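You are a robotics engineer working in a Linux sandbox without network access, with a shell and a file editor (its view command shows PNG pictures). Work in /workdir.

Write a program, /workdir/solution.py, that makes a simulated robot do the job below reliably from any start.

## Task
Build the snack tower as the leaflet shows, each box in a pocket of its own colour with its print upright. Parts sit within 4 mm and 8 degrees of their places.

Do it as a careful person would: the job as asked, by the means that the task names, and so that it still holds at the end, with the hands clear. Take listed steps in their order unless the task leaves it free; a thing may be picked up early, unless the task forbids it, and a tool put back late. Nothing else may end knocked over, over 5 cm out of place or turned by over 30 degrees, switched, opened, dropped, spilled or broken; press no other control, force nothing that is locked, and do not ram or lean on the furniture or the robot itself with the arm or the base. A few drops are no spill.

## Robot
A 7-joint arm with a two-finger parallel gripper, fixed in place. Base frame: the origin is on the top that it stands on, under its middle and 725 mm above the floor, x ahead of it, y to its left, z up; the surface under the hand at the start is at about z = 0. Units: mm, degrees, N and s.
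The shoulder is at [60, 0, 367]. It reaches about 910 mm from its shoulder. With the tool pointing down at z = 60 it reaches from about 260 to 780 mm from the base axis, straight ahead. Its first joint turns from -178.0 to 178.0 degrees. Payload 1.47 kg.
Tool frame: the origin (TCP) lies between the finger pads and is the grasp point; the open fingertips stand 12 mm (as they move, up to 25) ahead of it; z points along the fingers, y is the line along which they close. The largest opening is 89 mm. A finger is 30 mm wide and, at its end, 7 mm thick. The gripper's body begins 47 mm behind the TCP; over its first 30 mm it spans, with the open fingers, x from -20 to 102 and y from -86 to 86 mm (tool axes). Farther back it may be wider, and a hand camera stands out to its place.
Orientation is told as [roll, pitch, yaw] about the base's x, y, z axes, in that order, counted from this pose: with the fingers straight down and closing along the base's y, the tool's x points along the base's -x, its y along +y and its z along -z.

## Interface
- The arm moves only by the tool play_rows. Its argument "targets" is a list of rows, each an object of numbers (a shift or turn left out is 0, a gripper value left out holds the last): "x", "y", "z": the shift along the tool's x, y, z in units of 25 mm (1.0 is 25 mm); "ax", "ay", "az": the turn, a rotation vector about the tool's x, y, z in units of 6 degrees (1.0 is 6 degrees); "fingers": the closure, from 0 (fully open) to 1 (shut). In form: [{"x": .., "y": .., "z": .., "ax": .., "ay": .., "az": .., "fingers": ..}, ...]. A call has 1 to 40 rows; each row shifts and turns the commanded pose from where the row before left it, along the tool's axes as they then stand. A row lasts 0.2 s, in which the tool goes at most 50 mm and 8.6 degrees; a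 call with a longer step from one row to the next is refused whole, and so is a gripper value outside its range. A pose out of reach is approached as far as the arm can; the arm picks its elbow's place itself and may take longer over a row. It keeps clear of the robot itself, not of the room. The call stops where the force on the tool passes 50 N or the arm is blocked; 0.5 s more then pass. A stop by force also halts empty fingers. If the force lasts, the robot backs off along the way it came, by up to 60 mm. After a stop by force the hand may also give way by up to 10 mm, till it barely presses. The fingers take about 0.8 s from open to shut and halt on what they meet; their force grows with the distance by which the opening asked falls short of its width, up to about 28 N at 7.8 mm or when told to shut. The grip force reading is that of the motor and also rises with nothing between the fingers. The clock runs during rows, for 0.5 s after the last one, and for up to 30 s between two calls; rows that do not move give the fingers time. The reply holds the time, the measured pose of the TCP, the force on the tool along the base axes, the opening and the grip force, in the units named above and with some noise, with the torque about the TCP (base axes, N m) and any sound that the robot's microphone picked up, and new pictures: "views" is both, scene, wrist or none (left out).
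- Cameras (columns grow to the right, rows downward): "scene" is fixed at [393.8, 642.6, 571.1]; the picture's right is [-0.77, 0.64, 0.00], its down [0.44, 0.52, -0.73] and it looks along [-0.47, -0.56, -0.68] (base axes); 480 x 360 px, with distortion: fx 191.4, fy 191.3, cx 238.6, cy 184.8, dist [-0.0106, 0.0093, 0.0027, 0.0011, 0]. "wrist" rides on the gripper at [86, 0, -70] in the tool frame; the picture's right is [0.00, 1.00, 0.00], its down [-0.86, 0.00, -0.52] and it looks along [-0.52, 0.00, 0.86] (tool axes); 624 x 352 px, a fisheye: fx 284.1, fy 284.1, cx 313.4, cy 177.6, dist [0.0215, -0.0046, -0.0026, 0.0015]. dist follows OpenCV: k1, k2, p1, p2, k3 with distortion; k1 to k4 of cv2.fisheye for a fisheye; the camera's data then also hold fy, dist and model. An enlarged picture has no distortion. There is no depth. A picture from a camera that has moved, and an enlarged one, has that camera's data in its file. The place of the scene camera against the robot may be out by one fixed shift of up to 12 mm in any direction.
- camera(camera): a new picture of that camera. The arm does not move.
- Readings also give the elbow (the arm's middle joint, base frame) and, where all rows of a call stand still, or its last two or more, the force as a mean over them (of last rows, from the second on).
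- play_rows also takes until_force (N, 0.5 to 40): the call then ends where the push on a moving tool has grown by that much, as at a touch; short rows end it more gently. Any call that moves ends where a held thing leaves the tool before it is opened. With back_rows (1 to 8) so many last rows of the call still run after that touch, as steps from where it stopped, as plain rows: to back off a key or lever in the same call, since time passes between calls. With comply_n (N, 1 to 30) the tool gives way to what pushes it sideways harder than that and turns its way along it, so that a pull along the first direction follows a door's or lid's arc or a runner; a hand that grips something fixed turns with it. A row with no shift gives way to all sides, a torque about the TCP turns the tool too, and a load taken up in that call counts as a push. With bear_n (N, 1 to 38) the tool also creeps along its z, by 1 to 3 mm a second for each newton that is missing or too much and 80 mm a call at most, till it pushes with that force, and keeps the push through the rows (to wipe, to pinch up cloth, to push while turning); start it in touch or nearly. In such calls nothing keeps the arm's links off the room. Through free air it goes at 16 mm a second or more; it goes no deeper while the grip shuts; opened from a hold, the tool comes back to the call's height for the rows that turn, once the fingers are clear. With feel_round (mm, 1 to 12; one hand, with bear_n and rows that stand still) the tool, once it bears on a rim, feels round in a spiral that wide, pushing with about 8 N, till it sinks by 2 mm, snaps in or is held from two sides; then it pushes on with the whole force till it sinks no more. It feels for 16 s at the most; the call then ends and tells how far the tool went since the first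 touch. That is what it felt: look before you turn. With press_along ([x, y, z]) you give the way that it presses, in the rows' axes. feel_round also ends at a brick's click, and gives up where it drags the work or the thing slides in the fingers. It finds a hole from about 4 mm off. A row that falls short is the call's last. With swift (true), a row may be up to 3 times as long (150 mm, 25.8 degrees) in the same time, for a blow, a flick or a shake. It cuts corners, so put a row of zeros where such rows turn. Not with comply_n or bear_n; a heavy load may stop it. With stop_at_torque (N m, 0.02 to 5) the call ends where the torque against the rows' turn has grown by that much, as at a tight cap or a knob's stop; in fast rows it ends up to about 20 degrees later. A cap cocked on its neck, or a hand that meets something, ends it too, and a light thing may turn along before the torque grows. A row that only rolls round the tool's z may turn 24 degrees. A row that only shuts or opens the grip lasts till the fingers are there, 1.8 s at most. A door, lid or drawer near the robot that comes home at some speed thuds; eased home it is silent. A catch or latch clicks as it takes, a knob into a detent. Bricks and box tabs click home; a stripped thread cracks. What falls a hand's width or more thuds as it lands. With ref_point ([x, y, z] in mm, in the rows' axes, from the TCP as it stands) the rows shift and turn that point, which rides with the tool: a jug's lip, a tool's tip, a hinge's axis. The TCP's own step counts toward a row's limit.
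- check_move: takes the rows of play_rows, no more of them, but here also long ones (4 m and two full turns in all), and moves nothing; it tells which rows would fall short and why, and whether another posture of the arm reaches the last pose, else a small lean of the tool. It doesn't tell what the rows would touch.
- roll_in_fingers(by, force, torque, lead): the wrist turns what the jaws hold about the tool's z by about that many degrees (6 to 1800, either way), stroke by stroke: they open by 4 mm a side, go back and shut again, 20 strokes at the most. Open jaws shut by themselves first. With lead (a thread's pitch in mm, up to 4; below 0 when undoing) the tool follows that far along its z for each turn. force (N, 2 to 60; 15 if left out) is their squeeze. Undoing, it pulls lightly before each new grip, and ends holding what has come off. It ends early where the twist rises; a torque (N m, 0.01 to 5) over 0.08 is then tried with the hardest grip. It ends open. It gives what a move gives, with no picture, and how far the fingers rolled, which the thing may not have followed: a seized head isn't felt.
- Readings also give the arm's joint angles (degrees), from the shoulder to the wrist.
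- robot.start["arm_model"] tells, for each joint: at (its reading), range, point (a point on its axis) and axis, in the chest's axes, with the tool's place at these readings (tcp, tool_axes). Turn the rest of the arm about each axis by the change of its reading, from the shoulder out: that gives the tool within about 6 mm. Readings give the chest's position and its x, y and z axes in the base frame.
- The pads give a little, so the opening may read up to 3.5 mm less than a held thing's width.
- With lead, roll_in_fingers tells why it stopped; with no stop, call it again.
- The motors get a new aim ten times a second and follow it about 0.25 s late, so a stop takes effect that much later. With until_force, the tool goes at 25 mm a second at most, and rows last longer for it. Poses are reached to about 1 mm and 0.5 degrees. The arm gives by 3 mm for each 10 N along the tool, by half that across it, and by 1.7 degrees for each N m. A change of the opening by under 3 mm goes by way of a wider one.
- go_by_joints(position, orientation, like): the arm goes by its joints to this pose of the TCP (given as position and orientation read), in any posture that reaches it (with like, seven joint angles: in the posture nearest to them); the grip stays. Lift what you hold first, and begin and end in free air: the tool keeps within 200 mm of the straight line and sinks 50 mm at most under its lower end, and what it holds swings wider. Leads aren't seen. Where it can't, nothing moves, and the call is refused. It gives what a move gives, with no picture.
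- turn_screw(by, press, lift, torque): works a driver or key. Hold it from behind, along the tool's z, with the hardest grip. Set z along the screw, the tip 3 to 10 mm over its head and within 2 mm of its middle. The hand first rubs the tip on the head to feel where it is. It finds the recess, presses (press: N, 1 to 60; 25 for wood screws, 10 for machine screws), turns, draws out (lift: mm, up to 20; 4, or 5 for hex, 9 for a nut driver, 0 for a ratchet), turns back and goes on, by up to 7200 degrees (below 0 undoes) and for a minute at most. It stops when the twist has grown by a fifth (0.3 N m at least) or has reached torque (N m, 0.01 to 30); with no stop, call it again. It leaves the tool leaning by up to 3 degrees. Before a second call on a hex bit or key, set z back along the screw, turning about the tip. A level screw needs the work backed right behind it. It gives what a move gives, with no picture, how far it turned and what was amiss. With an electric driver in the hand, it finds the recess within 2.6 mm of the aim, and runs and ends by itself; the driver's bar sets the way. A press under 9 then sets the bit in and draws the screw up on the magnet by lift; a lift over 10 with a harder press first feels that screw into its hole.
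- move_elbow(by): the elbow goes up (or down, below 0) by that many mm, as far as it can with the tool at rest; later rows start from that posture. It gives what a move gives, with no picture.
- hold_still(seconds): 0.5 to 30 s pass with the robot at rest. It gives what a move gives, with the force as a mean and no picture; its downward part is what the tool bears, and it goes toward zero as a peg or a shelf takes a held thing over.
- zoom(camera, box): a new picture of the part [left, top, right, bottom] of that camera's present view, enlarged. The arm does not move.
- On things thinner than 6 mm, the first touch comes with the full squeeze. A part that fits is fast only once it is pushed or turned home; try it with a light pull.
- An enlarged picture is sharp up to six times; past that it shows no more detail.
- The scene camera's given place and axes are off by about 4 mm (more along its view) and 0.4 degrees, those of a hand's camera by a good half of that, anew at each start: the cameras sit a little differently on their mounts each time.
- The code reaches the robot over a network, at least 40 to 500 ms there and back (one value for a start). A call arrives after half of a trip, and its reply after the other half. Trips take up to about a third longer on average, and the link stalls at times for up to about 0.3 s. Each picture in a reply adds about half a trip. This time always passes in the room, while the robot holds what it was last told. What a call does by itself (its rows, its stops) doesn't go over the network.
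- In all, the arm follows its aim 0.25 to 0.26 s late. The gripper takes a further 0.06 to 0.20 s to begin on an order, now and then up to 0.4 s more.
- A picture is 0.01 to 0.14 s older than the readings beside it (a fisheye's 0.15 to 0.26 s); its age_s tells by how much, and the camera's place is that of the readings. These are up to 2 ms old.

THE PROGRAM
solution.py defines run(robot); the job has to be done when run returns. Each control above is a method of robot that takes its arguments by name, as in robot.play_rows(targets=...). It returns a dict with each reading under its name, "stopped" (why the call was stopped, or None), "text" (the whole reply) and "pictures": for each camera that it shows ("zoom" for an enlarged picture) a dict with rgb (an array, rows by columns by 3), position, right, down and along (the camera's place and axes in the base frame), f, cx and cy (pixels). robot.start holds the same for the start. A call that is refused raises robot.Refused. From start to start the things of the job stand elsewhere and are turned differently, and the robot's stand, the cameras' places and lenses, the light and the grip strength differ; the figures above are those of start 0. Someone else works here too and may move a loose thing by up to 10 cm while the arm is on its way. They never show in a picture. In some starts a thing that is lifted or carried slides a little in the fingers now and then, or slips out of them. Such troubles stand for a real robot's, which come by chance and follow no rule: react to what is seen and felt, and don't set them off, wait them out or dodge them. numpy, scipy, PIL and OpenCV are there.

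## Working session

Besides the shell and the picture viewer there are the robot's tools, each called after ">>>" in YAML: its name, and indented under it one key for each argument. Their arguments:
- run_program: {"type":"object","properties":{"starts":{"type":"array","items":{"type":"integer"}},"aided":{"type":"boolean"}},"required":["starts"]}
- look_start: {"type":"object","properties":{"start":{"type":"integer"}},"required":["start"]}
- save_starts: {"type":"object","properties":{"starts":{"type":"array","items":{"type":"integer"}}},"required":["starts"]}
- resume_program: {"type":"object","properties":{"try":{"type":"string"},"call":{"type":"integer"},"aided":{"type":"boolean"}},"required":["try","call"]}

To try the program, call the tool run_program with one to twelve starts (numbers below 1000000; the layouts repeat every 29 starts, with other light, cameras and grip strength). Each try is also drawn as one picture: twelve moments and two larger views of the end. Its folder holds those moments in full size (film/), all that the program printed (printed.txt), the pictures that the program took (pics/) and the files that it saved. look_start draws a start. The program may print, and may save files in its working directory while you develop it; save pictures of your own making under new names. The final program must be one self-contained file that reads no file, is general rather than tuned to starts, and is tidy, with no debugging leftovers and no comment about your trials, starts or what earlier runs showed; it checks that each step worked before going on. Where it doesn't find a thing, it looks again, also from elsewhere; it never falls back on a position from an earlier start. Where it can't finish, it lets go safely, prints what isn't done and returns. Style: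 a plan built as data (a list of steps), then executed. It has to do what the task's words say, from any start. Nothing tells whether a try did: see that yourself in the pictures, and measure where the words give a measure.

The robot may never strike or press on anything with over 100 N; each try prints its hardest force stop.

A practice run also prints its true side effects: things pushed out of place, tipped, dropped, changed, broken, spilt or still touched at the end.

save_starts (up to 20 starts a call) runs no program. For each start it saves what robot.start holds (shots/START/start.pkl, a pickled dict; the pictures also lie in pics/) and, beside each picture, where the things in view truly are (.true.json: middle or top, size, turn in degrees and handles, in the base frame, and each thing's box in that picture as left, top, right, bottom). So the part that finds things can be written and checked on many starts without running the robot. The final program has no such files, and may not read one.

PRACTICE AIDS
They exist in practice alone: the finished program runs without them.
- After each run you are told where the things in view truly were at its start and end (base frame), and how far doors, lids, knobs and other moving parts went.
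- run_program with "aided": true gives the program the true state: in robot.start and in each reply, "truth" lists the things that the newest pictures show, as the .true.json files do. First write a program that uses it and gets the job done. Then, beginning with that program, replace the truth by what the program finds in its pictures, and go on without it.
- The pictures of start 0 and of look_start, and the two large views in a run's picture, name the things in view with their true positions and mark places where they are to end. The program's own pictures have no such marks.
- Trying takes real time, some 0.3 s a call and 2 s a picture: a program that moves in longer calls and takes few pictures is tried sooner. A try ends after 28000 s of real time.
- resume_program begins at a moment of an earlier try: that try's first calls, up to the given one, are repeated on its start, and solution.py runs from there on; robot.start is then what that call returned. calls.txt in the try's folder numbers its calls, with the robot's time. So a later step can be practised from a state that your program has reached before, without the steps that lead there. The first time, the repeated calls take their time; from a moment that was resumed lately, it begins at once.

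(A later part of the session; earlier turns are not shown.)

```bash
cd /workdir && cat src/p1*.py src/p2*.py src/p3*.py
```

```text
"""Builds the snack tower.

The program keeps a model of the table and of everything on it, fitted to
pictures from the hand's camera. PLAN lists the leaflet's steps. Each step
finds its part, plans a grasp that also suits the part's seat, measures how
the part lies in the fingers, puts it in, and looks whether it sits there.
Units: mm, N; angles are in degrees except joint angles, which are radians.
"""
import time
from collections import namedtuple
from dataclasses import dataclass
from functools import lru_cache
from itertools import product

import cv2
import numpy as np
from scipy import ndimage
from scipy.linalg import block_diag
from scipy.spatial.transform import Rotation

# ---------------------------------------------------------------- geometry

AHEAD, LEFT, UP = np.eye(3)


def shift(x=0.0, y=0.0, z=0.0):
    pose = np.eye(4)
    pose[:3, 3] = x, y, z
    return pose


def twist(rotvec, offset=(0, 0, 0)):
    """The pose with this rotation vector (radians) and this origin."""
    pose = shift(*offset)
    pose[:3, :3] = cv2.Rodrigues(np.asarray(rotvec, float))[0]
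    return pose


def turn(axis, degrees):
    return twist(np.radians(degrees) * np.eye(3)["xyz".index(axis)])


def screws(axis, degrees=0.0, mm=0.0):
    """A stack of poses that turn about an axis and shift along it."""
    degrees, mm = np.broadcast_arrays(degrees, mm)
    poses = np.tile(np.eye(4), (len(mm), 1, 1))
    poses[:, :3, :3] = Rotation.from_rotvec(np.radians(degrees)[:, None] * axis).as_matrix()
    poses[:, :3, 3] = mm[:, None] * axis
    return poses


def inverse(pose):
    return np.linalg.inv(pose)


def carry(pose, points):
    """Points moved by a pose, or by each pose of a stack."""
    return points @ np.swapaxes(pose[..., :3, :3], -1, -2) + pose[..., None, :3, 3]


def rotvec_of(pose):
    return Rotation.from_matrix(pose[..., :3, :3]).as_rotvec()


def norm(vectors):
    return np.sqrt((np.asarray(vectors) ** 2).sum(-1))


def unit(vectors):
    return vectors / (norm(vectors)[..., None] + 1e-12)


def apart(a, b):
    """Distance and angle between two poses."""
    return norm(a[..., :3, 3] - b[..., :3, 3]), np.degrees(norm(rotvec_of(inverse(a) @ b)))


def within(a, b, mm, degrees):
    distance, angle = apart(a, b)
    return (distance < mm) & (angle < degrees)


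def between(a, b, share):
    pose = a @ twist(rotvec_of(inverse(a) @ b) * share)
    pose[:3, 3] = a[:3, 3] + share * (b[:3, 3] - a[:3, 3])
    return pose


def tilt_of(pose):
    return np.degrees(np.arccos(np.clip(pose[..., 2, 2], -1, 1)))


def yaw_of(pose):
    return np.degrees(np.arctan2(pose[..., 1, 0], pose[..., 0, 0]))


def roll_pitch_yaw(pose):
    yaw = yaw_of(pose)
    rest = turn("z", -yaw) @ pose
    return [float(angle) for angle in (*np.degrees(np.arctan2([-rest[1, 2], -rest[2, 0]], [rest[1, 1], rest[0, 0]])), yaw)]


def steps(low, high, pitch):
    """Evenly spread values from low to high, at most a pitch apart."""
    return np.linspace(low, high, int(np.ceil((high - low) / pitch - 1e-6)) + 1)


def lattice(*axes):
    return np.stack(np.meshgrid(*axes, indexing="ij"), -1).reshape(-1, len(axes))


# A block or an elliptic cylinder round its z axis; bore is the half size of a hole along z,
# and taper the slope by which a block's sides lean in.
Solid = namedtuple("Solid", "pose half bore round colour taper", defaults=[0.0])


def block(colour, width, depth, z0, z1, at=np.eye(4), bore=(0, 0), is_round=False):
    return Solid(at @ shift(z=(z0 + z1) / 2), np.array([width, depth, z1 - z0]) / 2,
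                 np.array(bore) / 2, is_round, colour)


def cylinder(colour, diameter, z0, z1, at=np.eye(4), bore=0):
    return block(colour, diameter, diameter, z0, z1, at, (bore, bore), True)


def frustum(colour, bottom, top, z0, z1):
    return block(colour, *[(bottom + top) / 2] * 2, z0, z1)._replace(taper=(bottom - top) / 2 / (z1 - z0))


def placed(solids, pose):
    return [solid._replace(pose=pose @ solid.pose) for solid in solids]


def outline_distance(solid, half, x, y):
    if solid.round:
        return (np.hypot(x / half[0], y / half[1]) - 1) * min(half[:2])
    x, y = np.abs(x) - half[0], np.abs(y) - half[1]
    return np.hypot(np.maximum(x, 0), np.maximum(y, 0)) + np.minimum(np.maximum(x, y), 0)


def distance_to(solid, points):
    local = (points - solid.pose[:3, 3]) @ solid.pose[:3, :3]
    x, y, z = local[..., 0], local[..., 1], np.abs(local[..., 2]) - solid.half[2]
    side = outline_distance(solid, solid.half, x, y)
    if solid.bore[0]:
        side = np.maximum(side, -outline_distance(solid, solid.bore, x, y))
    return np.hypot(np.maximum(side, 0), np.maximum(z, 0)) + np.minimum(np.maximum(side, z), 0)


def clearance(solids, centres, radii, enough=40.0):
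    """For each set of spheres (centres: sets x spheres x 3), its least gap to the solids."""
    gaps = np.full(len(centres), float(enough))
    if len(centres):
        low, high = centres.min(1), centres.max(1)
        middle, spread = (low + high) / 2, norm(high - low) / 2 + radii.max()
        for solid in solids:
            near = np.flatnonzero(distance_to(solid, middle) - spread < gaps)
            if len(near):
                gaps[near] = np.minimum(gaps[near], (distance_to(solid, centres[near]) - radii).min(1))
    return gaps


def span_inside(normals, offsets, start, ways):
    """Where rays enter and leave the room behind some planes."""
    rates = normals @ ways.T + 1e-12
    reach = (offsets - normals @ start)[:, None] / rates
    return np.where(rates < 0, reach, -np.inf).max(0), np.where(rates < 0, np.inf, reach).min(0)


def outline_span(solid, half, start, ways):
    if not solid.round:
        return span_inside(np.c_[(1, -1, 0, 0), (0, 0, 1, -1), [solid.taper] * 4], half[[0, 0, 1, 1]], start, ways)
    start, ways = start[:2] / half[:2], ways[:, :2] / half[:2]
    a, b = (ways ** 2).sum(1) + 1e-15, ways @ start
    square = b * b - a * (start @ start - 1)
    root = np.sign(square) * np.sqrt(np.abs(square))
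    return (-b - root) / a, (-b + root) / a


def cast(solids, origin, ways):
    """How far each ray goes and which solid it meets first (-1: none)."""
    depth, index = np.full(len(ways), np.inf), np.full(len(ways), -1)
    for k, solid in enumerate(solids):
        offset = solid.pose[:3, 3] - origin
        radius, far = norm(solid.half), norm(offset)
        cone = np.sqrt(far ** 2 - radius ** 2) if far > radius else -np.inf
        rays = np.flatnonzero(ways @ offset > cone)
        if not len(rays):
            continue
        start, local = -offset @ solid.pose[:3, :3], ways[rays] @ solid.pose[:3, :3]
        a, b = outline_span(solid, solid.half, start, local)
        z0, z1 = span_inside(np.array([UP, -UP]), solid.half[2], start, local)
        a, b = np.maximum(a, z0), np.minimum(b, z1)
        if solid.bore[0]:
            c, d = outline_span(solid, solid.bore, start, local)
            a = np.where((c < a) & (a < d), d, a)
        hit = (a < b) & (a > 0) & (a < depth[rays])
        depth[rays[hit]], index[rays[hit]] = a[hit], k
    return depth, index


def edges_of(solid, eye, pitch):
    """Points along a solid's edges, as seen from the eye, and the edges' directions there."""
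    points, tangents = [], []

    def line(a, b):
        a, b = (np.array([*(corner - np.sign(corner) * solid.taper * z), z]) for corner, z in (a, b))
        count = max(1, int(norm(b - a) / pitch))
        points.append(a + np.outer((np.arange(count) + 0.5) / count, b - a))
        tangents.append(np.tile(unit(b - a), (count, 1)))

    top = solid.half[2]
    for half in [solid.half[:2]] + [solid.bore] * bool(solid.bore[0]):
        if solid.round:
            angle = np.linspace(0, 2 * np.pi, max(8, int(np.pi * half.sum() / pitch)), endpoint=False)
            for z in (-top, top):
                points.append(np.c_[half[0] * np.cos(angle), half[1] * np.sin(angle), 0 * angle + z])
                tangents.append(unit(np.c_[-half[0] * np.sin(angle), half[1] * np.cos(angle), 0 * angle]))
            seen = ((eye - solid.pose[:3, 3]) @ solid.pose[:3, :3])[:2] / half
            spread = np.arccos(min(1.0, 1 / (norm(seen) + 1e-9)))
            uprights = [half * (np.cos(a), np.sin(a)) for a in np.arctan2(seen[1], seen[0]) + np.array([-spread, spread])]
        else:
            uprights = [half * sign for sign in ((1, 1), (-1, 1), (-1, -1), (1, -1))]
            for z, k in product((-top, top), range(4)):
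                line((uprights[k - 1], z), (uprights[k], z))
        for corner in uprights:
            line((corner, -top), (corner, top))
    return carry(solid.pose, np.vstack(points)), np.vstack(tangents) @ solid.pose[:3, :3].T


def skin_of(solid, pitch):
    """Patches that cover a solid: their middles, and their normals scaled by their areas."""
    def middles(half):
        count = int(np.ceil(2 * half / pitch))
        return ((np.arange(count) + 0.5) / count * 2 - 1) * half

    points, faces, top = [], [], solid.half[2]
    for half, outward in [(solid.half[:2], 1)] + [(solid.bore, -1)] * bool(solid.bore[0]):
        if solid.round:
            angle = np.linspace(0, 2 * np.pi, max(6, int(np.pi * half.sum() / pitch)), endpoint=False)
            corners = half * np.c_[np.cos(angle), np.sin(angle)]
        else:
            ends = half * np.array([(1, 1), (-1, 1), (-1, -1), (1, -1)])
            corners = np.vstack([np.linspace(a, b, int(np.ceil(norm(b - a) / pitch)), endpoint=False)
                                 for a, b in zip(ends, np.roll(ends, -1, 0))])
        sides, zero = np.roll(corners, -1, 0) - corners, np.zeros(len(corners))
        levels = middles(top)
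        for z in levels:
            points.append(np.c_[corners + sides / 2, zero + z])
            faces.append(np.c_[sides[:, 1], -sides[:, 0], zero] * outward * 2 * top / len(levels))
    if solid.bore[0]:
        lid = (corners + sides / 2) * (1 + solid.half[:2] / solid.bore) / 2
    else:
        lid = lattice(middles(solid.half[0]), middles(solid.half[1]))
        lid = lid[outline_distance(solid, solid.half, *lid.T) < 0]
    area = (np.pi if solid.round else 4) * (solid.half[:2].prod() - solid.bore.prod())
    for side in (-1, 1):
        points.append(np.c_[lid, np.full(len(lid), side * top)])
        faces.append(np.tile(side * area / len(lid) * UP, (len(lid), 1)))
    return carry(solid.pose, np.vstack(points)), np.vstack(faces) @ solid.pose[:3, :3].T


def lowest(solids):
    """The height of the solids' lowest point."""
    def drop(solid):
        reach = np.abs(solid.pose[2, :3]) * solid.half
        return reach[2] + (norm(reach[:2]) if solid.round else reach[:2].sum())
    return min(solid.pose[2, 3] - drop(solid) for solid in solids)


def spheres_of(blocks, bead=10.0):
    """Spheres that fill the blocks, each a little larger than would just fit; beads fill out the edges of thick ones."""
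    centres, radii = [], []
    for solid in blocks:
        radius = solid.half.min()
        groups = [(lattice(*(steps(radius - h, h - radius, 1.5 * radius) for h in solid.half)), 1.1 * radius)]
        if radius > 1.5 * bead:
            beads = lattice(*(steps(bead - h, h - bead, 3 * bead) for h in solid.half))
            groups.append((beads[(np.abs(beads) > solid.half - bead - 0.01).sum(1) > 1], bead))
        for points, size in groups:
            centres.append(carry(solid.pose, points))
            radii.append(np.full(len(points), size))
    return np.vstack(centres), np.concatenate(radii)


# ---------------------------------------------------------------- the things

DARK, WHITE, PAPER, TAN, RED, BLUE, GREEN, PINK, PURPLE, HAND = range(10)


@dataclass(eq=False)
class Kind:
    name: str
    colour: int
    solids: list        # its shape, in a frame whose z is up when it stands
    half: np.ndarray    # half its overall size
    fold: int           # so many turns about its z look alike
    rests: list         # the ways in which it lies still, upright first


UPRIGHT = [np.eye(4)]
ROUNDING = 1.4       # of the boxes' edges
BOARD_TOP = 8.0
BASE_FLOOR, TIER_FLOOR = 12.0, 8.0
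SHOULDER = 84.0      # from the post's foot to where the tier rests
STEM_SEAT = 36.0     # from the tier's underside to the bottom of the hole in its hub


def pocket_pose(angle, radius):
    return turn("z", angle) @ shift(radius) @ turn("z", 90)


BASE_POCKETS = [pocket_pose(45 * k, 68.2) for k in range(8)]
TIER_POCKETS = [pocket_pose(90 * k, 51.1) for k in range(4)]


def box_kind(name, colour, width, height):
    label = block(WHITE, 0.775 * width, 0.397 * height, -9.02, 9.02, shift(z=0.535 * height) @ turn("x", 90), is_round=True)
    return Kind(name, colour, [block(colour, width, 18, 0, height), label], np.array([width, 18, height]) / 2, 2,
                UPRIGHT + [turn("x", 90), turn("y", 90)])


RED_BOX = box_kind("red wafer box", RED, 40, 80)
BLUE_BOX = box_kind("blue wafer box", BLUE, 40, 80)
GREEN_BOX = box_kind("green mint box", GREEN, 36, 56)
BOXES = (RED_BOX, BLUE_BOX, GREEN_BOX)

BASE = Kind("tower base", PINK,
            [cylinder(TAN, 200, 0, 11.5), cylinder(PINK, 182.4, 11.5, 38, bore=176.7),
             block(WHITE, 37, 37, 11.5, 29.6, bore=(27.8, 27.8))]
            + [block((RED, BLUE)[k % 2], 48, 25.8, 11.5, 33.6, at, (42.8, 20.4)) for k, at in enumerate(BASE_POCKETS)],
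            np.array([100, 100, 19.0]), 4, UPRIGHT)
POST = Kind("centre post", WHITE,
            [cylinder(WHITE, 42, 20, 84), frustum(WHITE, 23.6, 26, 0, 3), block(WHITE, 26, 26, 3, 20),
             block(WHITE, 18, 18, 84, 96), frustum(WHITE, 18, 13.8, 96, 100)],
            np.array([21, 21, 50.0]), 4, UPRIGHT + [turn("x", 90) @ turn("z", roll) for roll in (0, 30, 60)])
TIER = Kind("upper tier", PINK,
            [cylinder(TAN, 150, 0, 7.5), cylinder(PINK, 143.6, 7.5, 28, bore=138), cylinder(WHITE, 40, 7.5, 58, bore=7)]
            + [block(GREEN, 43.8, 25.9, 7.5, 24.2, at, (38.4, 20.2)) for at in TIER_POCKETS],
            np.array([75, 75, 29.0]), 4, UPRIGHT)
FLOWER = Kind("flower topper", PURPLE,
              [block(PURPLE, 34, 19.7, -1.5, 1.5, turn("z", 60 * k) @ shift(15, 0, 56) @ turn("y", -42), is_round=True)
               for k in range(6)] + [cylinder(GREEN, 5.8, 0, 52), cylinder(TAN, 15.6, 54, 61.6)],
              np.array([29, 26, 35.0]), 6, UPRIGHT + [turn("x", 70), turn("x", 180)])
LEAFLET = Kind("leaflet", PAPER,
               [block(PAPER, 297, 420, -3, 0, shift(-96, 0, 2) @ turn("y", -62) @ shift(148.5)),
                block(PAPER, 190, 420, 0, 3), block(HAND, 60, 300, 3, 200, shift(55))],
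               np.array([96, 210, 132.0]), 1, UPRIGHT)


def board_kind(name, fittings):
    return Kind(name, TAN, [block(TAN, 260, 270, 0, BOARD_TOP)] + fittings, np.array([130, 135, 10.0]), 1, UPRIGHT)


WAFER_BOARD = board_kind("wafer board", [
    block(TAN, *size, BOARD_TOP, 20, shift(x, y), np.subtract(size, 8))
    for x, y in lattice([-86, 0, 86], [-88, 0, 88]) for size in [(36, 52) if x * y < 0 else (30, 52)]])
MINT_BOARD = board_kind("mint board", [block(TAN, 30, 48, BOARD_TOP, 20, shift(-93, y), (22, 40)) for y in (-102, -34, 34, 102)]
< truncated lines 359-470 >
... poses that cut a straight way into rows."""
    distance, angle = apart(start, goal)
    count = max(1, int(np.ceil(max(distance / pitch, angle / 7))))
    return [between(start, goal, (k + 1) / count) for k in range(count)]


class Chain:
    """The arm's kinematics. Every method takes stacks of postures or poses."""
    LONGEST = 648      # from the shoulder to the wrist
    LINK_RADII = np.array([50, 52, 58, 68, 58, 58, 60, 64, 82, 70, 70, 70])

    def __init__(self, start):
        model = start["arm_model"]
        chest = np.round(start["chest position"])
        self.at = np.radians(model["at"])
        self.low, self.high = np.radians(model["range"]).T
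        self.points, self.axes = np.array(model["point"]) + chest, unit(np.array(model["axis"], float))
        self.tool = shift(*(model["tcp"] + chest))
        self.tool[:3, :3] = Rotation.from_matrix(np.array(model["tool_axes"]).T).as_matrix()
        self.cross = np.array([np.cross(np.eye(3), axis) for axis in self.axes])

    def forward(self, q):
        """The tool's poses, and a point and the direction of each joint's axis."""
        angle = (q - self.at)[..., None, None]
        turns = np.eye(3) + np.sin(angle) * self.cross + (1 - np.cos(angle)) * (self.cross @ self.cross)
        pose = np.tile(np.eye(4), (len(q), 1, 1))
        rot, origin = pose[:, :3, :3], pose[:, :3, 3]
        points, axes = np.empty((2, len(q), 7, 3))
        for k in range(7):
            points[:, k], axes[:, k] = rot @ self.points[k] + origin, rot @ self.axes[k]
            rot = rot @ turns[:, k]
            origin = points[:, k] - rot @ self.points[k]
        pose[:, :3, :3], pose[:, :3, 3] = rot, origin
        return pose @ self.tool, points, axes

    def jacobian(self, q):
        pose, points, axes = self.forward(q)
        moves = np.cross(axes, pose[:, None, :3, 3] - points) / 300
        return pose, np.concatenate([moves, axes], 2).transpose(0, 2, 1)

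    def solve(self, goals, q, rounds=30):
        """Postures that reach the goals, found from q with little swivel of the elbow."""
        q, active = np.array(q, float), np.arange(len(q))
        ease = np.array([1, 1, 0.03, 1, 1, 1, 50])
        for _ in range(rounds):
            pose, jac = self.jacobian(q[active])
            error = np.c_[(goals[active, :3, 3] - pose[:, :3, 3]) / 300, np.cross(pose[:, :3, 2], goals[active, :3, 2])]
            eased = jac * ease
            step = eased.transpose(0, 2, 1) @ np.linalg.solve(eased @ jac.transpose(0, 2, 1) + 4e-4 * np.eye(6), error[..., None])
            step = step[..., 0] / np.maximum(1, np.abs(step[:, :6, 0]).max(1, keepdims=True) / 0.5)
            q[active, :6] = np.clip(q[active] + step, self.low + 0.04, self.high - 0.04)[:, :6]
            active = active[norm(error) > 5e-4]
            if not len(active):
                break
        pose = self.forward(q)[0]
        roll = np.arctan2((goals[:, :3, 0] * pose[:, :3, 1]).sum(1), (goals[:, :3, 0] * pose[:, :3, 0]).sum(1))
        q[:, 6] = (q[:, 6] + roll + np.pi) % (2 * np.pi) - np.pi
        reached = (norm(goals[:, :3, 3] - pose[:, :3, 3]) < 0.5) & (norm(goals[:, :3, 2] - pose[:, :3, 2]) < 0.004)
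        return q, reached & (np.abs(q[:, 6]) < self.high[6] - 0.1)

    def postures(self, goals, widely=False):
        """Postures for the goals, with the index of the goal that each reaches."""
        wrist = goals[:, :3, 3] - 200 * goals[:, :3, 2] - self.points[0]
        bearing = np.arctan2(wrist[:, 1], wrist[:, 0])
        seeds = [(0, 0, 0, 2.0, bend, 0.8, 0) for bend in (0, 1.5, -1.5)]
        if widely:
            seeds += [(-swivel, lean, swivel, 2.2, bend, 0.8, 0) for swivel in (-1.2, -0.6, 0.6, 1.2)
                      for lean in (-0.5, 0.6) for bend in (1.2, -1.2)]
            seeds += [(np.pi, -0.6, swivel, 2.0, bend, 0.8, 0) for swivel in (-2.6, 2.6) for bend in (1.2, -1.2)]
        which = np.repeat(np.arange(len(goals)), len(seeds))
        q = np.tile(np.array(seeds, float), (len(goals), 1))
        q[:, 0] = (q[:, 0] + bearing[which] + np.pi) % (2 * np.pi) - np.pi
        q, reached = self.solve(goals[which], q)
        keep = np.flatnonzero(reached)
        keep = keep[np.unique(np.c_[which[keep], np.round(q[keep, :6] / 0.4)], axis=0, return_index=True)[1]]
        return q[keep], which[keep]

    def stretch(self, poses):
        """How far from the shoulder the wrist has to be at least for each pose; it circles the tool's axis."""
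        wrist, shoulder = carry(inverse(self.tool), self.points[5:6])[0], carry(inverse(poses), self.points[1:2])[:, 0]
        return np.hypot(shoulder[:, 2] - wrist[2], norm(shoulder[:, :2]) - norm(wrist[:2]))

    def strain(self, q):
        """A cost for postures that are twisted, close to a limit, close to singular or have the elbow at or behind the pole."""
        room = np.minimum(q - self.low, self.high - q)
        weakest = np.linalg.svd(self.jacobian(q)[1], compute_uv=False)[:, -1]
        elbow, axis = (part[:, 3] for part in self.forward(q)[1:])
        by_pole = np.maximum(115 - norm((elbow - 70 * axis)[:, :2] - POLE[:2, 3]), -60 - elbow[:, 0])
        return (0.5 * np.abs(q[:, 2]) + 0.3 * np.abs(q[:, 4]) + 6 * np.maximum(0.25 - room, 0).sum(1)
                + 8 * np.maximum(0.25 - weakest, 0) + np.clip(by_pole / 12, 0, 4))

    def links(self, q):
        """The middles of spheres that cover the arm, from the flange back."""
        pose, points, axes = self.forward(q)
        tcp, way, wrist = pose[:, :3, 3], pose[:, :3, 2], points[:, 5]
        centres = ([tcp - back * way for back in (180, 215, 255)]
                   + [wrist - back * axes[:, 4] for back in (0, 70, 140, 210, 280)] + [points[:, 3]]
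                   + [points[:, 1] + share * (points[:, 3] - points[:, 1]) for share in (0.75, 0.5, 0.25)])
        return np.stack(centres, 1)


class Arm:
    """Moves the robot and keeps track of the pose that it was last told."""

    def __init__(self, robot):
        self.robot, self.chain = robot, Chain(robot.start)
        self.read(robot.start)
        self.opening, self.random = OPEN, np.random.default_rng(0)

    def read(self, reply, aim=None):
        self.reply = reply
        self.pose = shift(*reply["position"])
        self.pose[:3, :3] = Rotation.from_euler("xyz", reply["orientation"], degrees=True).as_matrix() @ DOWN[:3, :3]
        self.q, self.width = np.radians(reply["joint angles"]), reply["width"]
        on_aim = aim is not None and not reply["stopped"] and within(aim, self.pose, 5, 2.5)
        self.aim = aim if on_aim else self.pose
        return on_aim

    def follow(self, poses, **options):
        """Goes through poses that lie a row apart; tells whether it got to the last."""
        for first in range(0, len(poses), 40):
            part = [self.aim, *poses[first:first + 40]]
            moves = [inverse(a) @ b for a, b in zip(part, part[1:])]
            rows = [dict(zip(("x", "y", "z", "ax", "ay", "az"),
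                             np.r_[move[:3, 3] / 25, np.degrees(rotvec_of(move)) / 6].tolist())) for move in moves]
            if not self.read(self.robot.play_rows(targets=rows, **options), part[-1]):
                return False
        return True

    def line(self, goal, pitch=40.0, **options):
        """Goes straight to the goal; tells whether it got there."""
        return self.follow(pieces(self.aim, goal, pitch), **options)

    def settle(self, goal):
        """Takes out what is left between the measured pose and the goal."""
        for _ in range(3):
            if within(self.pose, goal, 0.5, 0.35):
                break
            self.line(self.aim @ inverse(self.pose) @ goal)

    def fingers(self, opening):
        closure = float(np.clip(1 - opening / OPEN, 0, 1))
        self.read(self.robot.play_rows(targets=[{"fingers": closure}]), self.aim)
        self.opening = opening

    def swing(self, q):
        """Goes to a posture by the joints, in hops that keep close to straight lines."""
        start = self.q
        path = start + np.linspace(0, 1, 25)[:, None] * (q - start)
        poses = self.chain.forward(path)[0]
        tcp, first = poses[:, :3, 3], 0
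        while first < len(path) - 1:
            last = len(path) - 1
            while last > first + 1:
                part = tcp[first:last + 1]
                if (norm(part - np.linspace(part[0], part[-1], len(part))).max() < 130
                        and part[:, 2].min() > min(part[0, 2], part[-1, 2]) - 30):
                    break
                last -= 1
            first = self.hop(path, poses, first, last)

    def hop(self, path, poses, first, last):
        """Goes along the path to the last place or, if the robot refuses that, to a nearer one; returns the place."""
        try:
            arrived = self.read(self.robot.go_by_joints(
                position=poses[last, :3, 3].tolist(), orientation=roll_pitch_yaw(poses[last] @ DOWN),
                like=np.degrees(path[last]).tolist()), poses[last])
        except self.robot.Refused:
            if last > first + 2:
                return self.hop(path, poses, first, (first + last) // 2)
            arrived = self.line(poses[last], 30)
        if not arrived:
            raise Trouble(self.reply["stopped"] or "the arm fell short")
        return last

    def gaps(self, solids, q, opening, load=None):
        """The least gap that the arm, the hand and what it holds leave in each posture."""
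        return np.minimum(hand_gaps(solids, self.chain.forward(q)[0], opening, load), self.link_gaps(solids, q))

    def link_gaps(self, solids, q):
        links, radii = self.chain.links(q), self.chain.LINK_RADII
        return np.minimum(clearance(solids + STAND, links, radii) + 5, clearance(COLUMN, links[:, :5], radii[:5]) + 15)

    def travel(self, zones, goal, load=None, risk=None):
        way = Router(self, zones, goal, load, risk).find()
        if way is None:
            raise Trouble("no clear way")
        for q in way[1:]:
            self.swing(q)


class Router:
    """Finds postures that lead the arm, with the points of its load, clear of everything to a goal.

    zones: lists of solids; close to its ends, the way may be as near to a zone as that end is.
    risk: gives a price for each of the places that the load passes.
    """
    MARGIN = 18

    def __init__(self, arm, zones, goal, load, risk):
        self.arm, self.chain, self.zones, self.load, self.risk = arm, arm.chain, zones, load, risk
        self.ends, self.random = np.array([arm.q, goal]), arm.random
        self.tight = [arm.gaps(zone, self.ends, arm.opening, load) - 2 for zone in zones]

    @staticmethod
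    def samples(starts, stops):
        shares = np.linspace(0, 1, 4 + int(np.abs(stops - starts).max() / 0.05))
        return shares, (starts[:, None] + shares[:, None] * (stops - starts)[:, None]).reshape(-1, 7)

    def clear_share(self, starts, stops):
        """How much of each straight way is clear."""
        shares, q = self.samples(starts, stops)
        clear = ((q > self.chain.low) & (q < self.chain.high)).all(1)
        for zone, tight in zip(self.zones, self.tight):
            needed = np.minimum(self.MARGIN, (tight + 40 * np.abs(q[:, None] - self.ends).max(2)).min(1))
            clear &= self.arm.gaps(zone, q, self.arm.opening, self.load) >= needed
        return shares[np.maximum(clear.reshape(len(starts), -1).cumprod(1).sum(1) - 1, 0)]

    def prices(self, starts, stops):
        starts, stops = np.broadcast_arrays(np.atleast_2d(starts), stops)
        lengths = norm(stops - starts)
        if not self.risk:
            return lengths
        places = carry(self.chain.forward(self.samples(starts, stops)[1])[0], self.load.mean(0)[None])[:, 0]
        return lengths * (1 + self.risk(places).reshape(len(starts), -1).mean(1))

    def is_clear(self, *way):
        return (self.clear_share(np.array(way[:-1]), np.array(way[1:])) == 1).all()

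    def improved(self, way):
        """The way with its bends moved or left out, where that is cheaper and stays clear."""
        if self.risk and len(way) < 5:
            way = [q for a, b in zip(way, way[1:]) for q in np.linspace(a, b, 4 // (len(way) - 1) + 1)[:-1]] + way[-1:]
        for age in range(8):
            for k in range(len(way) - 2, 0, -1):
                before, bend, after = way[k - 1:k + 2]
                flatter = bend + self.random.uniform(0, 1, (12, 7)) ** 2 * (np.clip(bend, *np.sort([before, after], 0)) - bend)
                aside = self.random.normal(0, 0.2, (24, 3)) @ np.linalg.pinv(self.chain.jacobian(bend[None])[1][0], 0.05)[:, :3].T
                bends = np.vstack([bend, flatter, bend + aside])
                prices = self.prices(before, bends) + self.prices(bends, after)
                if (age > 3 or not self.risk) and self.prices(before, after)[0] < prices.min() + 0.5 and self.is_clear(before, after):
                    del way[k]
                    continue
                cheaper = [j for j in np.argsort(prices)[:12] if prices[j] < prices[0]]
                way[k] = next((bends[j] for j in cheaper if self.is_clear(before, bends[j], after)), bend)
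        return way

    def find(self, rounds=60):
        """The way, or None. Clear ways grow from both ends till two meet."""
        ends, random = self.ends, self.random
        lifts = np.array([shift(x, y, z) for z in (60, 130, 220) for x, y in ((0, 0), (-60, 0), (0, 60), (0, -60))])
        trees, tried = [[[q]] for q in ends], set()
        for age in range(rounds):
            tips = [np.array([way[-1] for way in tree]) for tree in trees]
            lengths = [np.array([norm(np.diff(way, axis=0)).sum() for way in tree]) for tree in trees]
            costs = norm(tips[0][:, None] - tips[1]) + (lengths[0][:, None] + lengths[1]) / max(age, 1)
            pairs = [pair for pair in zip(*np.unravel_index(np.argsort(costs, None)[:1000], costs.shape)) if pair not in tried][:16]
            tried.update(pairs)
            for i, j in pairs:
                if self.is_clear(tips[0][i], tips[1][j]):
                    return self.improved(trees[0][i] + trees[1][j][::-1])
            for tree, own in zip(trees, tips):
                aims = ends[0] + random.uniform(0, 1, (24, 1)) * (ends[1] - ends[0]) + random.normal(0, min(0.3 + 0.04 * age, 1.5), (24, 7))
                if age == 0:
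                    aims[:len(lifts)] = self.chain.solve(lifts @ self.chain.forward(own)[0], np.tile(own, (len(lifts), 1)))[0]
                nearest = norm(aims[:, None] - own).argmin(1)
                moves = np.clip(aims, self.chain.low + 0.1, self.chain.high - 0.1) - own[nearest]
                moves /= np.maximum(1, np.abs(moves).max(1, keepdims=True))
                shares = self.clear_share(own[nearest], own[nearest] + moves)
                tree += [tree[k] + [own[k] + share * move] for k, move, share in zip(nearest, moves, shares) if share > 0.15]
        return None
```

```bash
cd /workdir && sed -n 72,120p src/p2*.py; sed -n 1,70p src/p3*.py; cat src/p4*.py
```

```text
    for x, y in lattice([-86, 0, 86], [-88, 0, 88]) for size in [(36, 52) if x * y < 0 else (30, 52)]])
MINT_BOARD = board_kind("mint board", [block(TAN, 30, 48, BOARD_TOP, 20, shift(-93, y), (22, 40)) for y in (-102, -34, 34, 102)]
                        + [cylinder(TAN, 20, BOARD_TOP, 34, shift(40, 92), 7)])

# The table's frame has its x toward the back wall. A second wall stands at its right end,
# and a bench with other work on it adjoins its left end. The arm stays near the table's front.
TABLE_HALF = np.array([400.0, 625.0])
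ROOM = [block(DARK, 4000, 4000, -200, 0),
        block(WHITE, 400, 4000, 0, 1600, shift(595)), block(WHITE, 4000, 400, 0, 1600, shift(0, -820)),
        block(HAND, 400, 4000, 0, 1600, shift(-1100)), block(HAND, 700, 600, 0, 90, shift(50, 985)), block(HAND, 300, 600, 0, 290, shift(290, 1100))]


class Thing:
    def __init__(self, kind, pose):
        self.kind, self.pose = kind, pose
        self.carrier = None     # the part of the tower that it sits in
        self.views = []         # pictures that show it where it is
        self.leans = False      # it doesn't lie flat on the ground
        self.failures = 0       # attempts to move it that came to nothing

    @property
    def solids(self):
        return placed(self.kind.solids, self.pose)

    @property
    def middle(self):
        return (self.pose @ shift(z=self.kind.half[2]))[:3, 3]


@lru_cache(maxsize=None)
def hull_of(kind):
    """Points spread over the thing."""
    points = np.vstack([edges_of(solid, 1e3 * UP, 8)[0] for solid in kind.solids] + [skin_of(solid, 14)[0] for solid in kind.solids])
    return points[np.unique(np.round(points / 9), axis=0, return_index=True)[1]]


def twins(kind, pose):
    """All the poses in which the thing looks as it does in this one."""
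    return [pose @ turn("z", 360 * k / kind.fold) for k in range(kind.fold)]


def nearest_twin(kind, pose, like):
    return min(twins(kind, pose), key=lambda twin: apart(twin, like)[1])


def end_for_end(kind, pose):
    return pose @ shift(z=2 * kind.half[2]) @ turn("y", 180)


# ---------------------------------------------------------------- the robot

OPEN = 88.7
SPARE = 14.0      # the open fingers stand this much wider than what they are to take
DOWN = np.diag([-1.0, 1.0, -1.0, 1.0])     # the tool's pose at orientation zero
PAD_CORNERS = lattice([-14, 14], [1, 6], [-1])

POLE = shift(-100, 170)
STAND = [block(DARK, 270, 345, 68, 100, shift(5, 42.5)), cylinder(DARK, 200, 0, 68),
         cylinder(DARK, 56, 100, 1600, POLE), cylinder(DARK, 84, 100, 122, POLE)]
COLUMN = [cylinder(WHITE, 130, 100, 430, shift(60, 0))]


class Trouble(Exception):
    """Something did not go as planned."""


def gape(width):
    """How far the fingers open for a thing of this width."""
    return np.minimum(width + SPARE, OPEN)


def finger_tip(opening):
    """How far the fingertips stand ahead of the TCP; the fingers swing on 55 mm links."""
    return np.sqrt(55 ** 2 - (opening / 2 - 9) ** 2) - 29.9


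def finger_solids(opening):
    """Each finger, and the two links that bend out from it to the knuckle and back to the palm."""
    half, tip, shut = opening / 2, finger_tip(opening), OPEN - opening
    solids = []
    for side in (-1, 1):
        solids += [block(HAND, width, outer - inner, tip - back, tip - front, shift(y=side * (half + (inner + outer) / 2)))
                   for width, inner, outer, front, back in ((30, 0, 7, 0, 40), (22, 1, 13, 10, 44), (30, 3, 24, 36, 60))]
        knuckle = np.array([0, side * (half + 36 + 0.14 * shut), tip - 80 + 0.2 * shut])
        for end in ((0, side * (half + 16), tip - 50), (0, side * 44, knuckle[2] - 16)):
            way = end - knuckle
            at = shift(*knuckle) @ turn("x", np.degrees(np.arctan2(-way[1], way[2])))
            solids.append(block(HAND, 20, 17, -8.5, norm(way) + 8.5, at))
    return solids


PALM = [block(HAND, 44, 108, -92, -47), block(HAND, 66, 108, -160, -88), block(HAND, 28, 44, -132, -82, shift(-45)),
        block(HAND, 38, 32, -102, -63, shift(91)), block(HAND, 50, 20, -125, -92, shift(58))]     # the last two: the camera


@lru_cache(maxsize=None)
def hand_spheres(opening):
    """Spheres that cover the hand, and the fingertips as they stand once they have closed a little."""
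    centres, radii = spheres_of(finger_solids(opening) + PALM)
    tips = np.vstack([(PAD_CORNERS + (0, gap / 2, finger_tip(gap))) * (1, side, 1)
                      for gap in (opening, max(opening - SPARE, 0)) for side in (-1, 1)])
    return np.vstack([centres, tips]), np.r_[radii, np.ones(len(tips))]


def hand_gaps(solids, poses, opening, load=None):
    """The least gap that the hand, and the points of what it holds, leave in each pose."""
    centres, radii = hand_spheres(opening)
    if load is not None:
        centres, radii = np.vstack([centres, load]), np.r_[radii, np.ones(len(load))]
    return clearance(solids + STAND + COLUMN, carry(poses, centres), radii)


def pieces(start, goal, pitch):
    """The poses that cut a straight way into rows."""
    distance, angle = apart(start, goal)
    count = max(1, int(np.ceil(max(distance / pitch, angle / 7))))
    return [between(start, goal, (k + 1) / count) for k in range(count)]


# ---------------------------------------------------------------- pictures

MOUNT = shift(86, 0, -70) @ turn("z", 90) @ turn("x", -31.15)     # the hand's camera in the tool's frame

# colour: its hue, how far a hue may differ, and its least saturation
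HUES = {TAN: (38, 22, 0.25), RED: (1, 14, 0.38), BLUE: (221, 19, 0.33), GREEN: (150, 34, 0.28),
        PINK: (333, 21, 0.22), PURPLE: (266, 22, 0.25)}
PALE = (WHITE, PAPER)
GRAZING = 0.33      # a box's face that is seen more slantwise than this cosine may be lost in glare
GLARE = 215        # where no colour is darker than this on either side of an edge, the edge may not show
TABLE_TINT = np.array([0.95, 1.0, 1.03])


def likeness(rgb, colour):
    """How much each pixel looks like the colour, from 0 to 1; for white, its pale brightness on a log scale."""
    if colour in PALE:
        return 1.2 * np.log(rgb.min(-1) + 6)
    if colour not in HUES:
        return np.zeros(rgb.shape[:-1], np.float32)
    hsv = cv2.cvtColor(rgb, cv2.COLOR_RGB2HSV)
    hue, spread, least = HUES[colour]
    off = np.abs((hsv[..., 0] - hue + 180) % 360 - 180)
    saturation = hsv[..., 1] * hsv[..., 2] / (hsv[..., 2] + 6)
    return np.clip((spread - off) / 10 + 0.5, 0, 1) * np.clip((saturation - least) / 0.2 + 0.5, 0, 1)


class Lens:
    """What is learnt about a camera: its white balance, and how it sits differently from what it reports."""

    def __init__(self):
        self.gains, self.error = np.ones(3, np.float32), np.eye(4)


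class View:
    """One undistorted picture, with the hand as it stood."""

    def __init__(self, picture, lens, hand=()):
        self.raw, self.lens, self.hand = np.ascontiguousarray(picture["rgb"]), lens, list(hand)
        self.f, self.centre = picture["f"], np.array([picture["cx"], picture["cy"]])
        self.size = np.array(self.raw.shape[1::-1])
        self.reported = shift(*picture["position"])
        self.reported[:3, :3] = Rotation.from_matrix(np.c_[picture["right"], picture["down"], picture["along"]]).as_matrix()

    @property
    def pose(self):
        return self.reported @ self.lens.error

    @property
    def eye(self):
        return self.pose[:3, 3]

    @property
    def rgb(self):
        return self.raw * self.lens.gains

    def project(self, points):
        """Pixels and depths of points."""
        local = (points - self.eye) @ self.pose[:3, :3]
        depth = local[..., 2]
        return self.centre + self.f * local[..., :2] / np.maximum(depth, 1e-3)[..., None], depth

    def rays(self, pixels):
        return unit(np.c_[(pixels - self.centre) / self.f, np.ones(len(pixels))] @ self.pose[:3, :3].T)

    def shows(self, pixels, border=2):
        return ((pixels >= border) & (pixels <= self.size - 1 - border)).all(-1)

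    def colours(self, pixels):
        """Colours at a two-dimensional array of pixels."""
        where = pixels.astype(np.float32)
        return cv2.remap(self.raw, where[..., 0], where[..., 1], cv2.INTER_LINEAR,
                         borderMode=cv2.BORDER_REPLICATE) * self.lens.gains


# ---------------------------------------------------------------- fitting a thing's edges to pictures

# Points on a thing (in its frame) where a picture should show an edge, with the edge's normal in
# the picture and the colours before and behind it.
Contour = namedtuple("Contour", "points normals before behind")


def contour_of(thing, view, others, pitch):
    own = thing.solids
    points, tangents = (np.vstack(part) for part in zip(*(edges_of(solid, view.eye, pitch) for solid in own)))
    pixels, depth = view.project(points)
    along = view.project(points + 0.1 * tangents)[0] - pixels
    keep = view.shows(pixels, 4) & (depth > 20) & (norm(along) * depth > 0.025 * view.f)
    points, tangents, pixels, depth = points[keep], tangents[keep], pixels[keep], depth[keep]
    normals = unit(along[keep][:, ::-1] * (1, -1))
    aside = normals * np.maximum(1.5, 0.7 * view.f / depth)[:, None]
    solids = own + others + view.hand
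    reach, index = cast(solids, view.eye, view.rays(np.vstack([pixels, pixels - aside, pixels + aside])))
    reach, index = reach.reshape(3, -1), index.reshape(3, -1)[1:]
    before, behind = np.array([solid.colour for solid in solids] + [DARK])[index]
    mine = (index >= 0) & (index < len(own))
    covered = ((reach[1:] < norm(points - view.eye) + np.where(np.array([before, behind]) == HAND, 3, -4)) & ~mine).any(0)
    keep = (reach[0] > norm(points - view.eye) - 0.7) & mine.any(0) & ~covered
    shows = (before != behind) | (np.isin(before, PALE) & mine.all(0))
    before, behind = np.where(mine[0], before, DARK), np.where(mine[1], behind, DARK)
    local = carry(inverse(thing.pose), points)
    if thing.kind in BOXES:
        outward, toward = local - (0, 0, thing.kind.half[2]), unit(view.eye - points) @ thing.pose[:3, :3]
        facing_eye = np.sign(outward) * toward * (np.abs(outward) > thing.kind.half - 0.01)
        shows &= ~((facing_eye > 0) & (facing_eye < GRAZING)).any(1)
        across = unit(np.cross(tangents @ thing.pose[:3, :3], toward))
        across *= np.sign((across * outward).sum(1, keepdims=True))
        on_rim = (np.abs(outward) > thing.kind.half - 0.01).sum(1, keepdims=True) > 1
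        local -= on_rim * ROUNDING * (np.abs(across).sum(1, keepdims=True) - 1) * across
    washed_out = view.colours(pixels[:, None] + np.outer((-2, 2), (1, 1)) * aside[:, None]).min((1, 2)) > GLARE if len(pixels) else keep
    keep &= shows & ~washed_out
    return Contour(local[keep], normals[keep], before[keep], behind[keep])


def edge_offsets(view, contour, pixels, scale, reach):
    """How far along each normal the picture shows its edge (in pixels), and how plainly."""
    stride = max(1.0, scale / 4, reach / 24)
    count = int(reach / stride) + 6
    offsets = np.arange(-count, count + 1) * stride
    sideways = contour.normals[:, None, ::-1] * (1, -1) * stride
    strips = pixels[:, None] + offsets[:, None] * contour.normals[:, None]
    rgb = sum(view.colours(strips + k * sideways) for k in (-1, 0, 1)) / 3
    contrast = np.zeros(rgb.shape[:2])
    plain = contour.before == contour.behind
    for colour in set(contour.before) | set(contour.behind):
        sign = np.where(contour.behind == colour, 1, -1) * ((contour.before == colour) | (contour.behind == colour))
        if colour != DARK:
            contrast[sign != 0] += sign[sign != 0, None] * likeness(rgb[sign != 0], colour)
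    response = 3.3 * ndimage.gaussian_filter1d(contrast, 1.3, axis=1, order=1)
    response[plain] = 2 * np.abs(response[plain])
    any_edge = norm(ndimage.gaussian_filter1d(np.log(rgb + 6), 1.3, axis=1, order=1))
    response = np.maximum(response, 0.28 * np.tanh(6 * any_edge))
    nearness = np.exp(-0.5 * (offsets / (reach + stride)) ** 2) * (np.abs(offsets) <= reach + stride)
    rows, best = np.arange(len(pixels)), (np.minimum(response, 0.8 + 0.1 * response) * nearness).argmax(1)
    best = np.clip(best, 3, 2 * count - 3)
    slope = norm(ndimage.gaussian_filter1d(rgb, 0.9, axis=1, order=1))
    around = best[:, None] + np.arange(-2, 3)
    weights = slope[rows[:, None], around] ** 4 + 1e-9
    return (offsets[around] * weights).sum(1) / weights.sum(1), response[rows, best]


def edge_terms(thing, view, contour, reach):
    """Misses in mm, their weights, and their derivatives by the thing's motion, its outline's swelling and the camera's motion."""
    points = carry(thing.pose, contour.points)
    pixels, depth = view.project(points)
    scale = view.f / depth
    offsets, response = edge_offsets(view, contour, pixels, scale.mean(), max(reach * scale.mean(), 2.0))
    slant = (contour.normals * (pixels - view.centre)).sum(1) / view.f
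    pull = np.c_[contour.normals, -slant] @ view.pose[:3, :3].T
    by_thing = np.c_[pull, np.cross(points - thing.middle, pull)]
    by_camera = -np.c_[pull @ view.pose[:3, :3], np.cross(points - view.eye, pull) @ view.pose[:3, :3]]
    outward = (contour.before != DARK).astype(float) - (contour.behind != DARK)
    return offsets / scale, np.clip(response / 0.2 - 0.5, 0, 1), np.hypot(0.25, 0.5 / scale), np.c_[by_thing, outward, by_camera]


def trust(mm, degrees, frame=np.eye(4), lever=np.zeros(3)):
    """How firmly a pose is known, from its spreads along and about the frame's axes; lever: from the pivot to its middle."""
    axes = np.kron(np.eye(2), frame[:3, :3])
    axes[3:, :3] = np.cross(lever, np.eye(3)) @ frame[:3, :3]
    return axes @ np.diag(np.r_[np.broadcast_to(mm, 3), np.radians(np.broadcast_to(degrees, 3))] ** -2.0) @ axes.T


RESTING = trust((20, 20, 0.05), (0.05, 0.05, 30))
FREE = trust(8, 10)
SWELLING = 0.3      # an outline may look about this much too wide or too narrow all round


def fit(thing, views, others, prior=RESTING, reach=6.0, lens=None, pitch=None):
    """Moves the thing till its edges match the views; returns the share of them that do, and how many were tried.

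    With a lens, that camera's mounting error is estimated as well.
    """
    pitch = pitch or float(np.clip(thing.kind.half.max() / 14, 2, 8))
    first_pose, first_middle = thing.pose, thing.middle
    others = [solid for solid in others if solid.colour != DARK or solid.half[2] < 100]
    firm = block_diag(prior, SWELLING ** -2, *[trust((2.2, 2.2, 5), 0.3)] * bool(lens))
    contours, share, count = [], 0.0, 0
    for stage, span in enumerate([reach, reach, reach / 2, reach / 3, min(reach / 3, 1.2), min(reach / 3, 1.0)]):
        if stage in (0, 2, 4):
            contours = [(view, contour_of(thing, view, others, pitch)) for view in views]
        terms = [edge_terms(thing, view, contour, span) for view, contour in contours if len(contour.points) > 3]
        if not terms:
            return 0.0, 0
        miss, plain, spread, jac = (np.concatenate(part) for part in zip(*terms))
        drift = np.r_[thing.middle - first_middle, rotvec_of(thing.pose @ inverse(first_pose)), 0]
        if lens:
            drift = np.r_[drift, lens.error[:3, 3], rotvec_of(lens.error)]
        jac, step, sunk = jac[:, :len(firm)], np.zeros(len(firm)), -lowest(thing.solids)
        for width in (0.7, 0.45, 0.3, 0.3):
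            left = miss - jac @ step
            weights = plain * 0.3 / spread ** 2 / (1 + (left / (width * span + spread)) ** 2) ** 2
            stiffness, pull = jac.T @ (jac * weights[:, None]) + firm, jac.T @ (weights * miss) - firm @ drift
            step = np.linalg.solve(stiffness, pull)
            if step[2] < sunk:     # the table holds it up
                stiffness[2, 2] += 100
                pull[2] += 100 * sunk
                step = np.linalg.solve(stiffness, pull)
        thing.pose = twist(step[3:6], thing.middle + step[:3]) @ shift(*-thing.middle) @ thing.pose
        if lens:
            lens.error = lens.error @ twist(step[10:], step[7:10])
        share, count = float((plain * (np.abs(miss - jac @ step) < 0.4 + 1.5 * spread)).mean()), len(miss)
    return share, count
```

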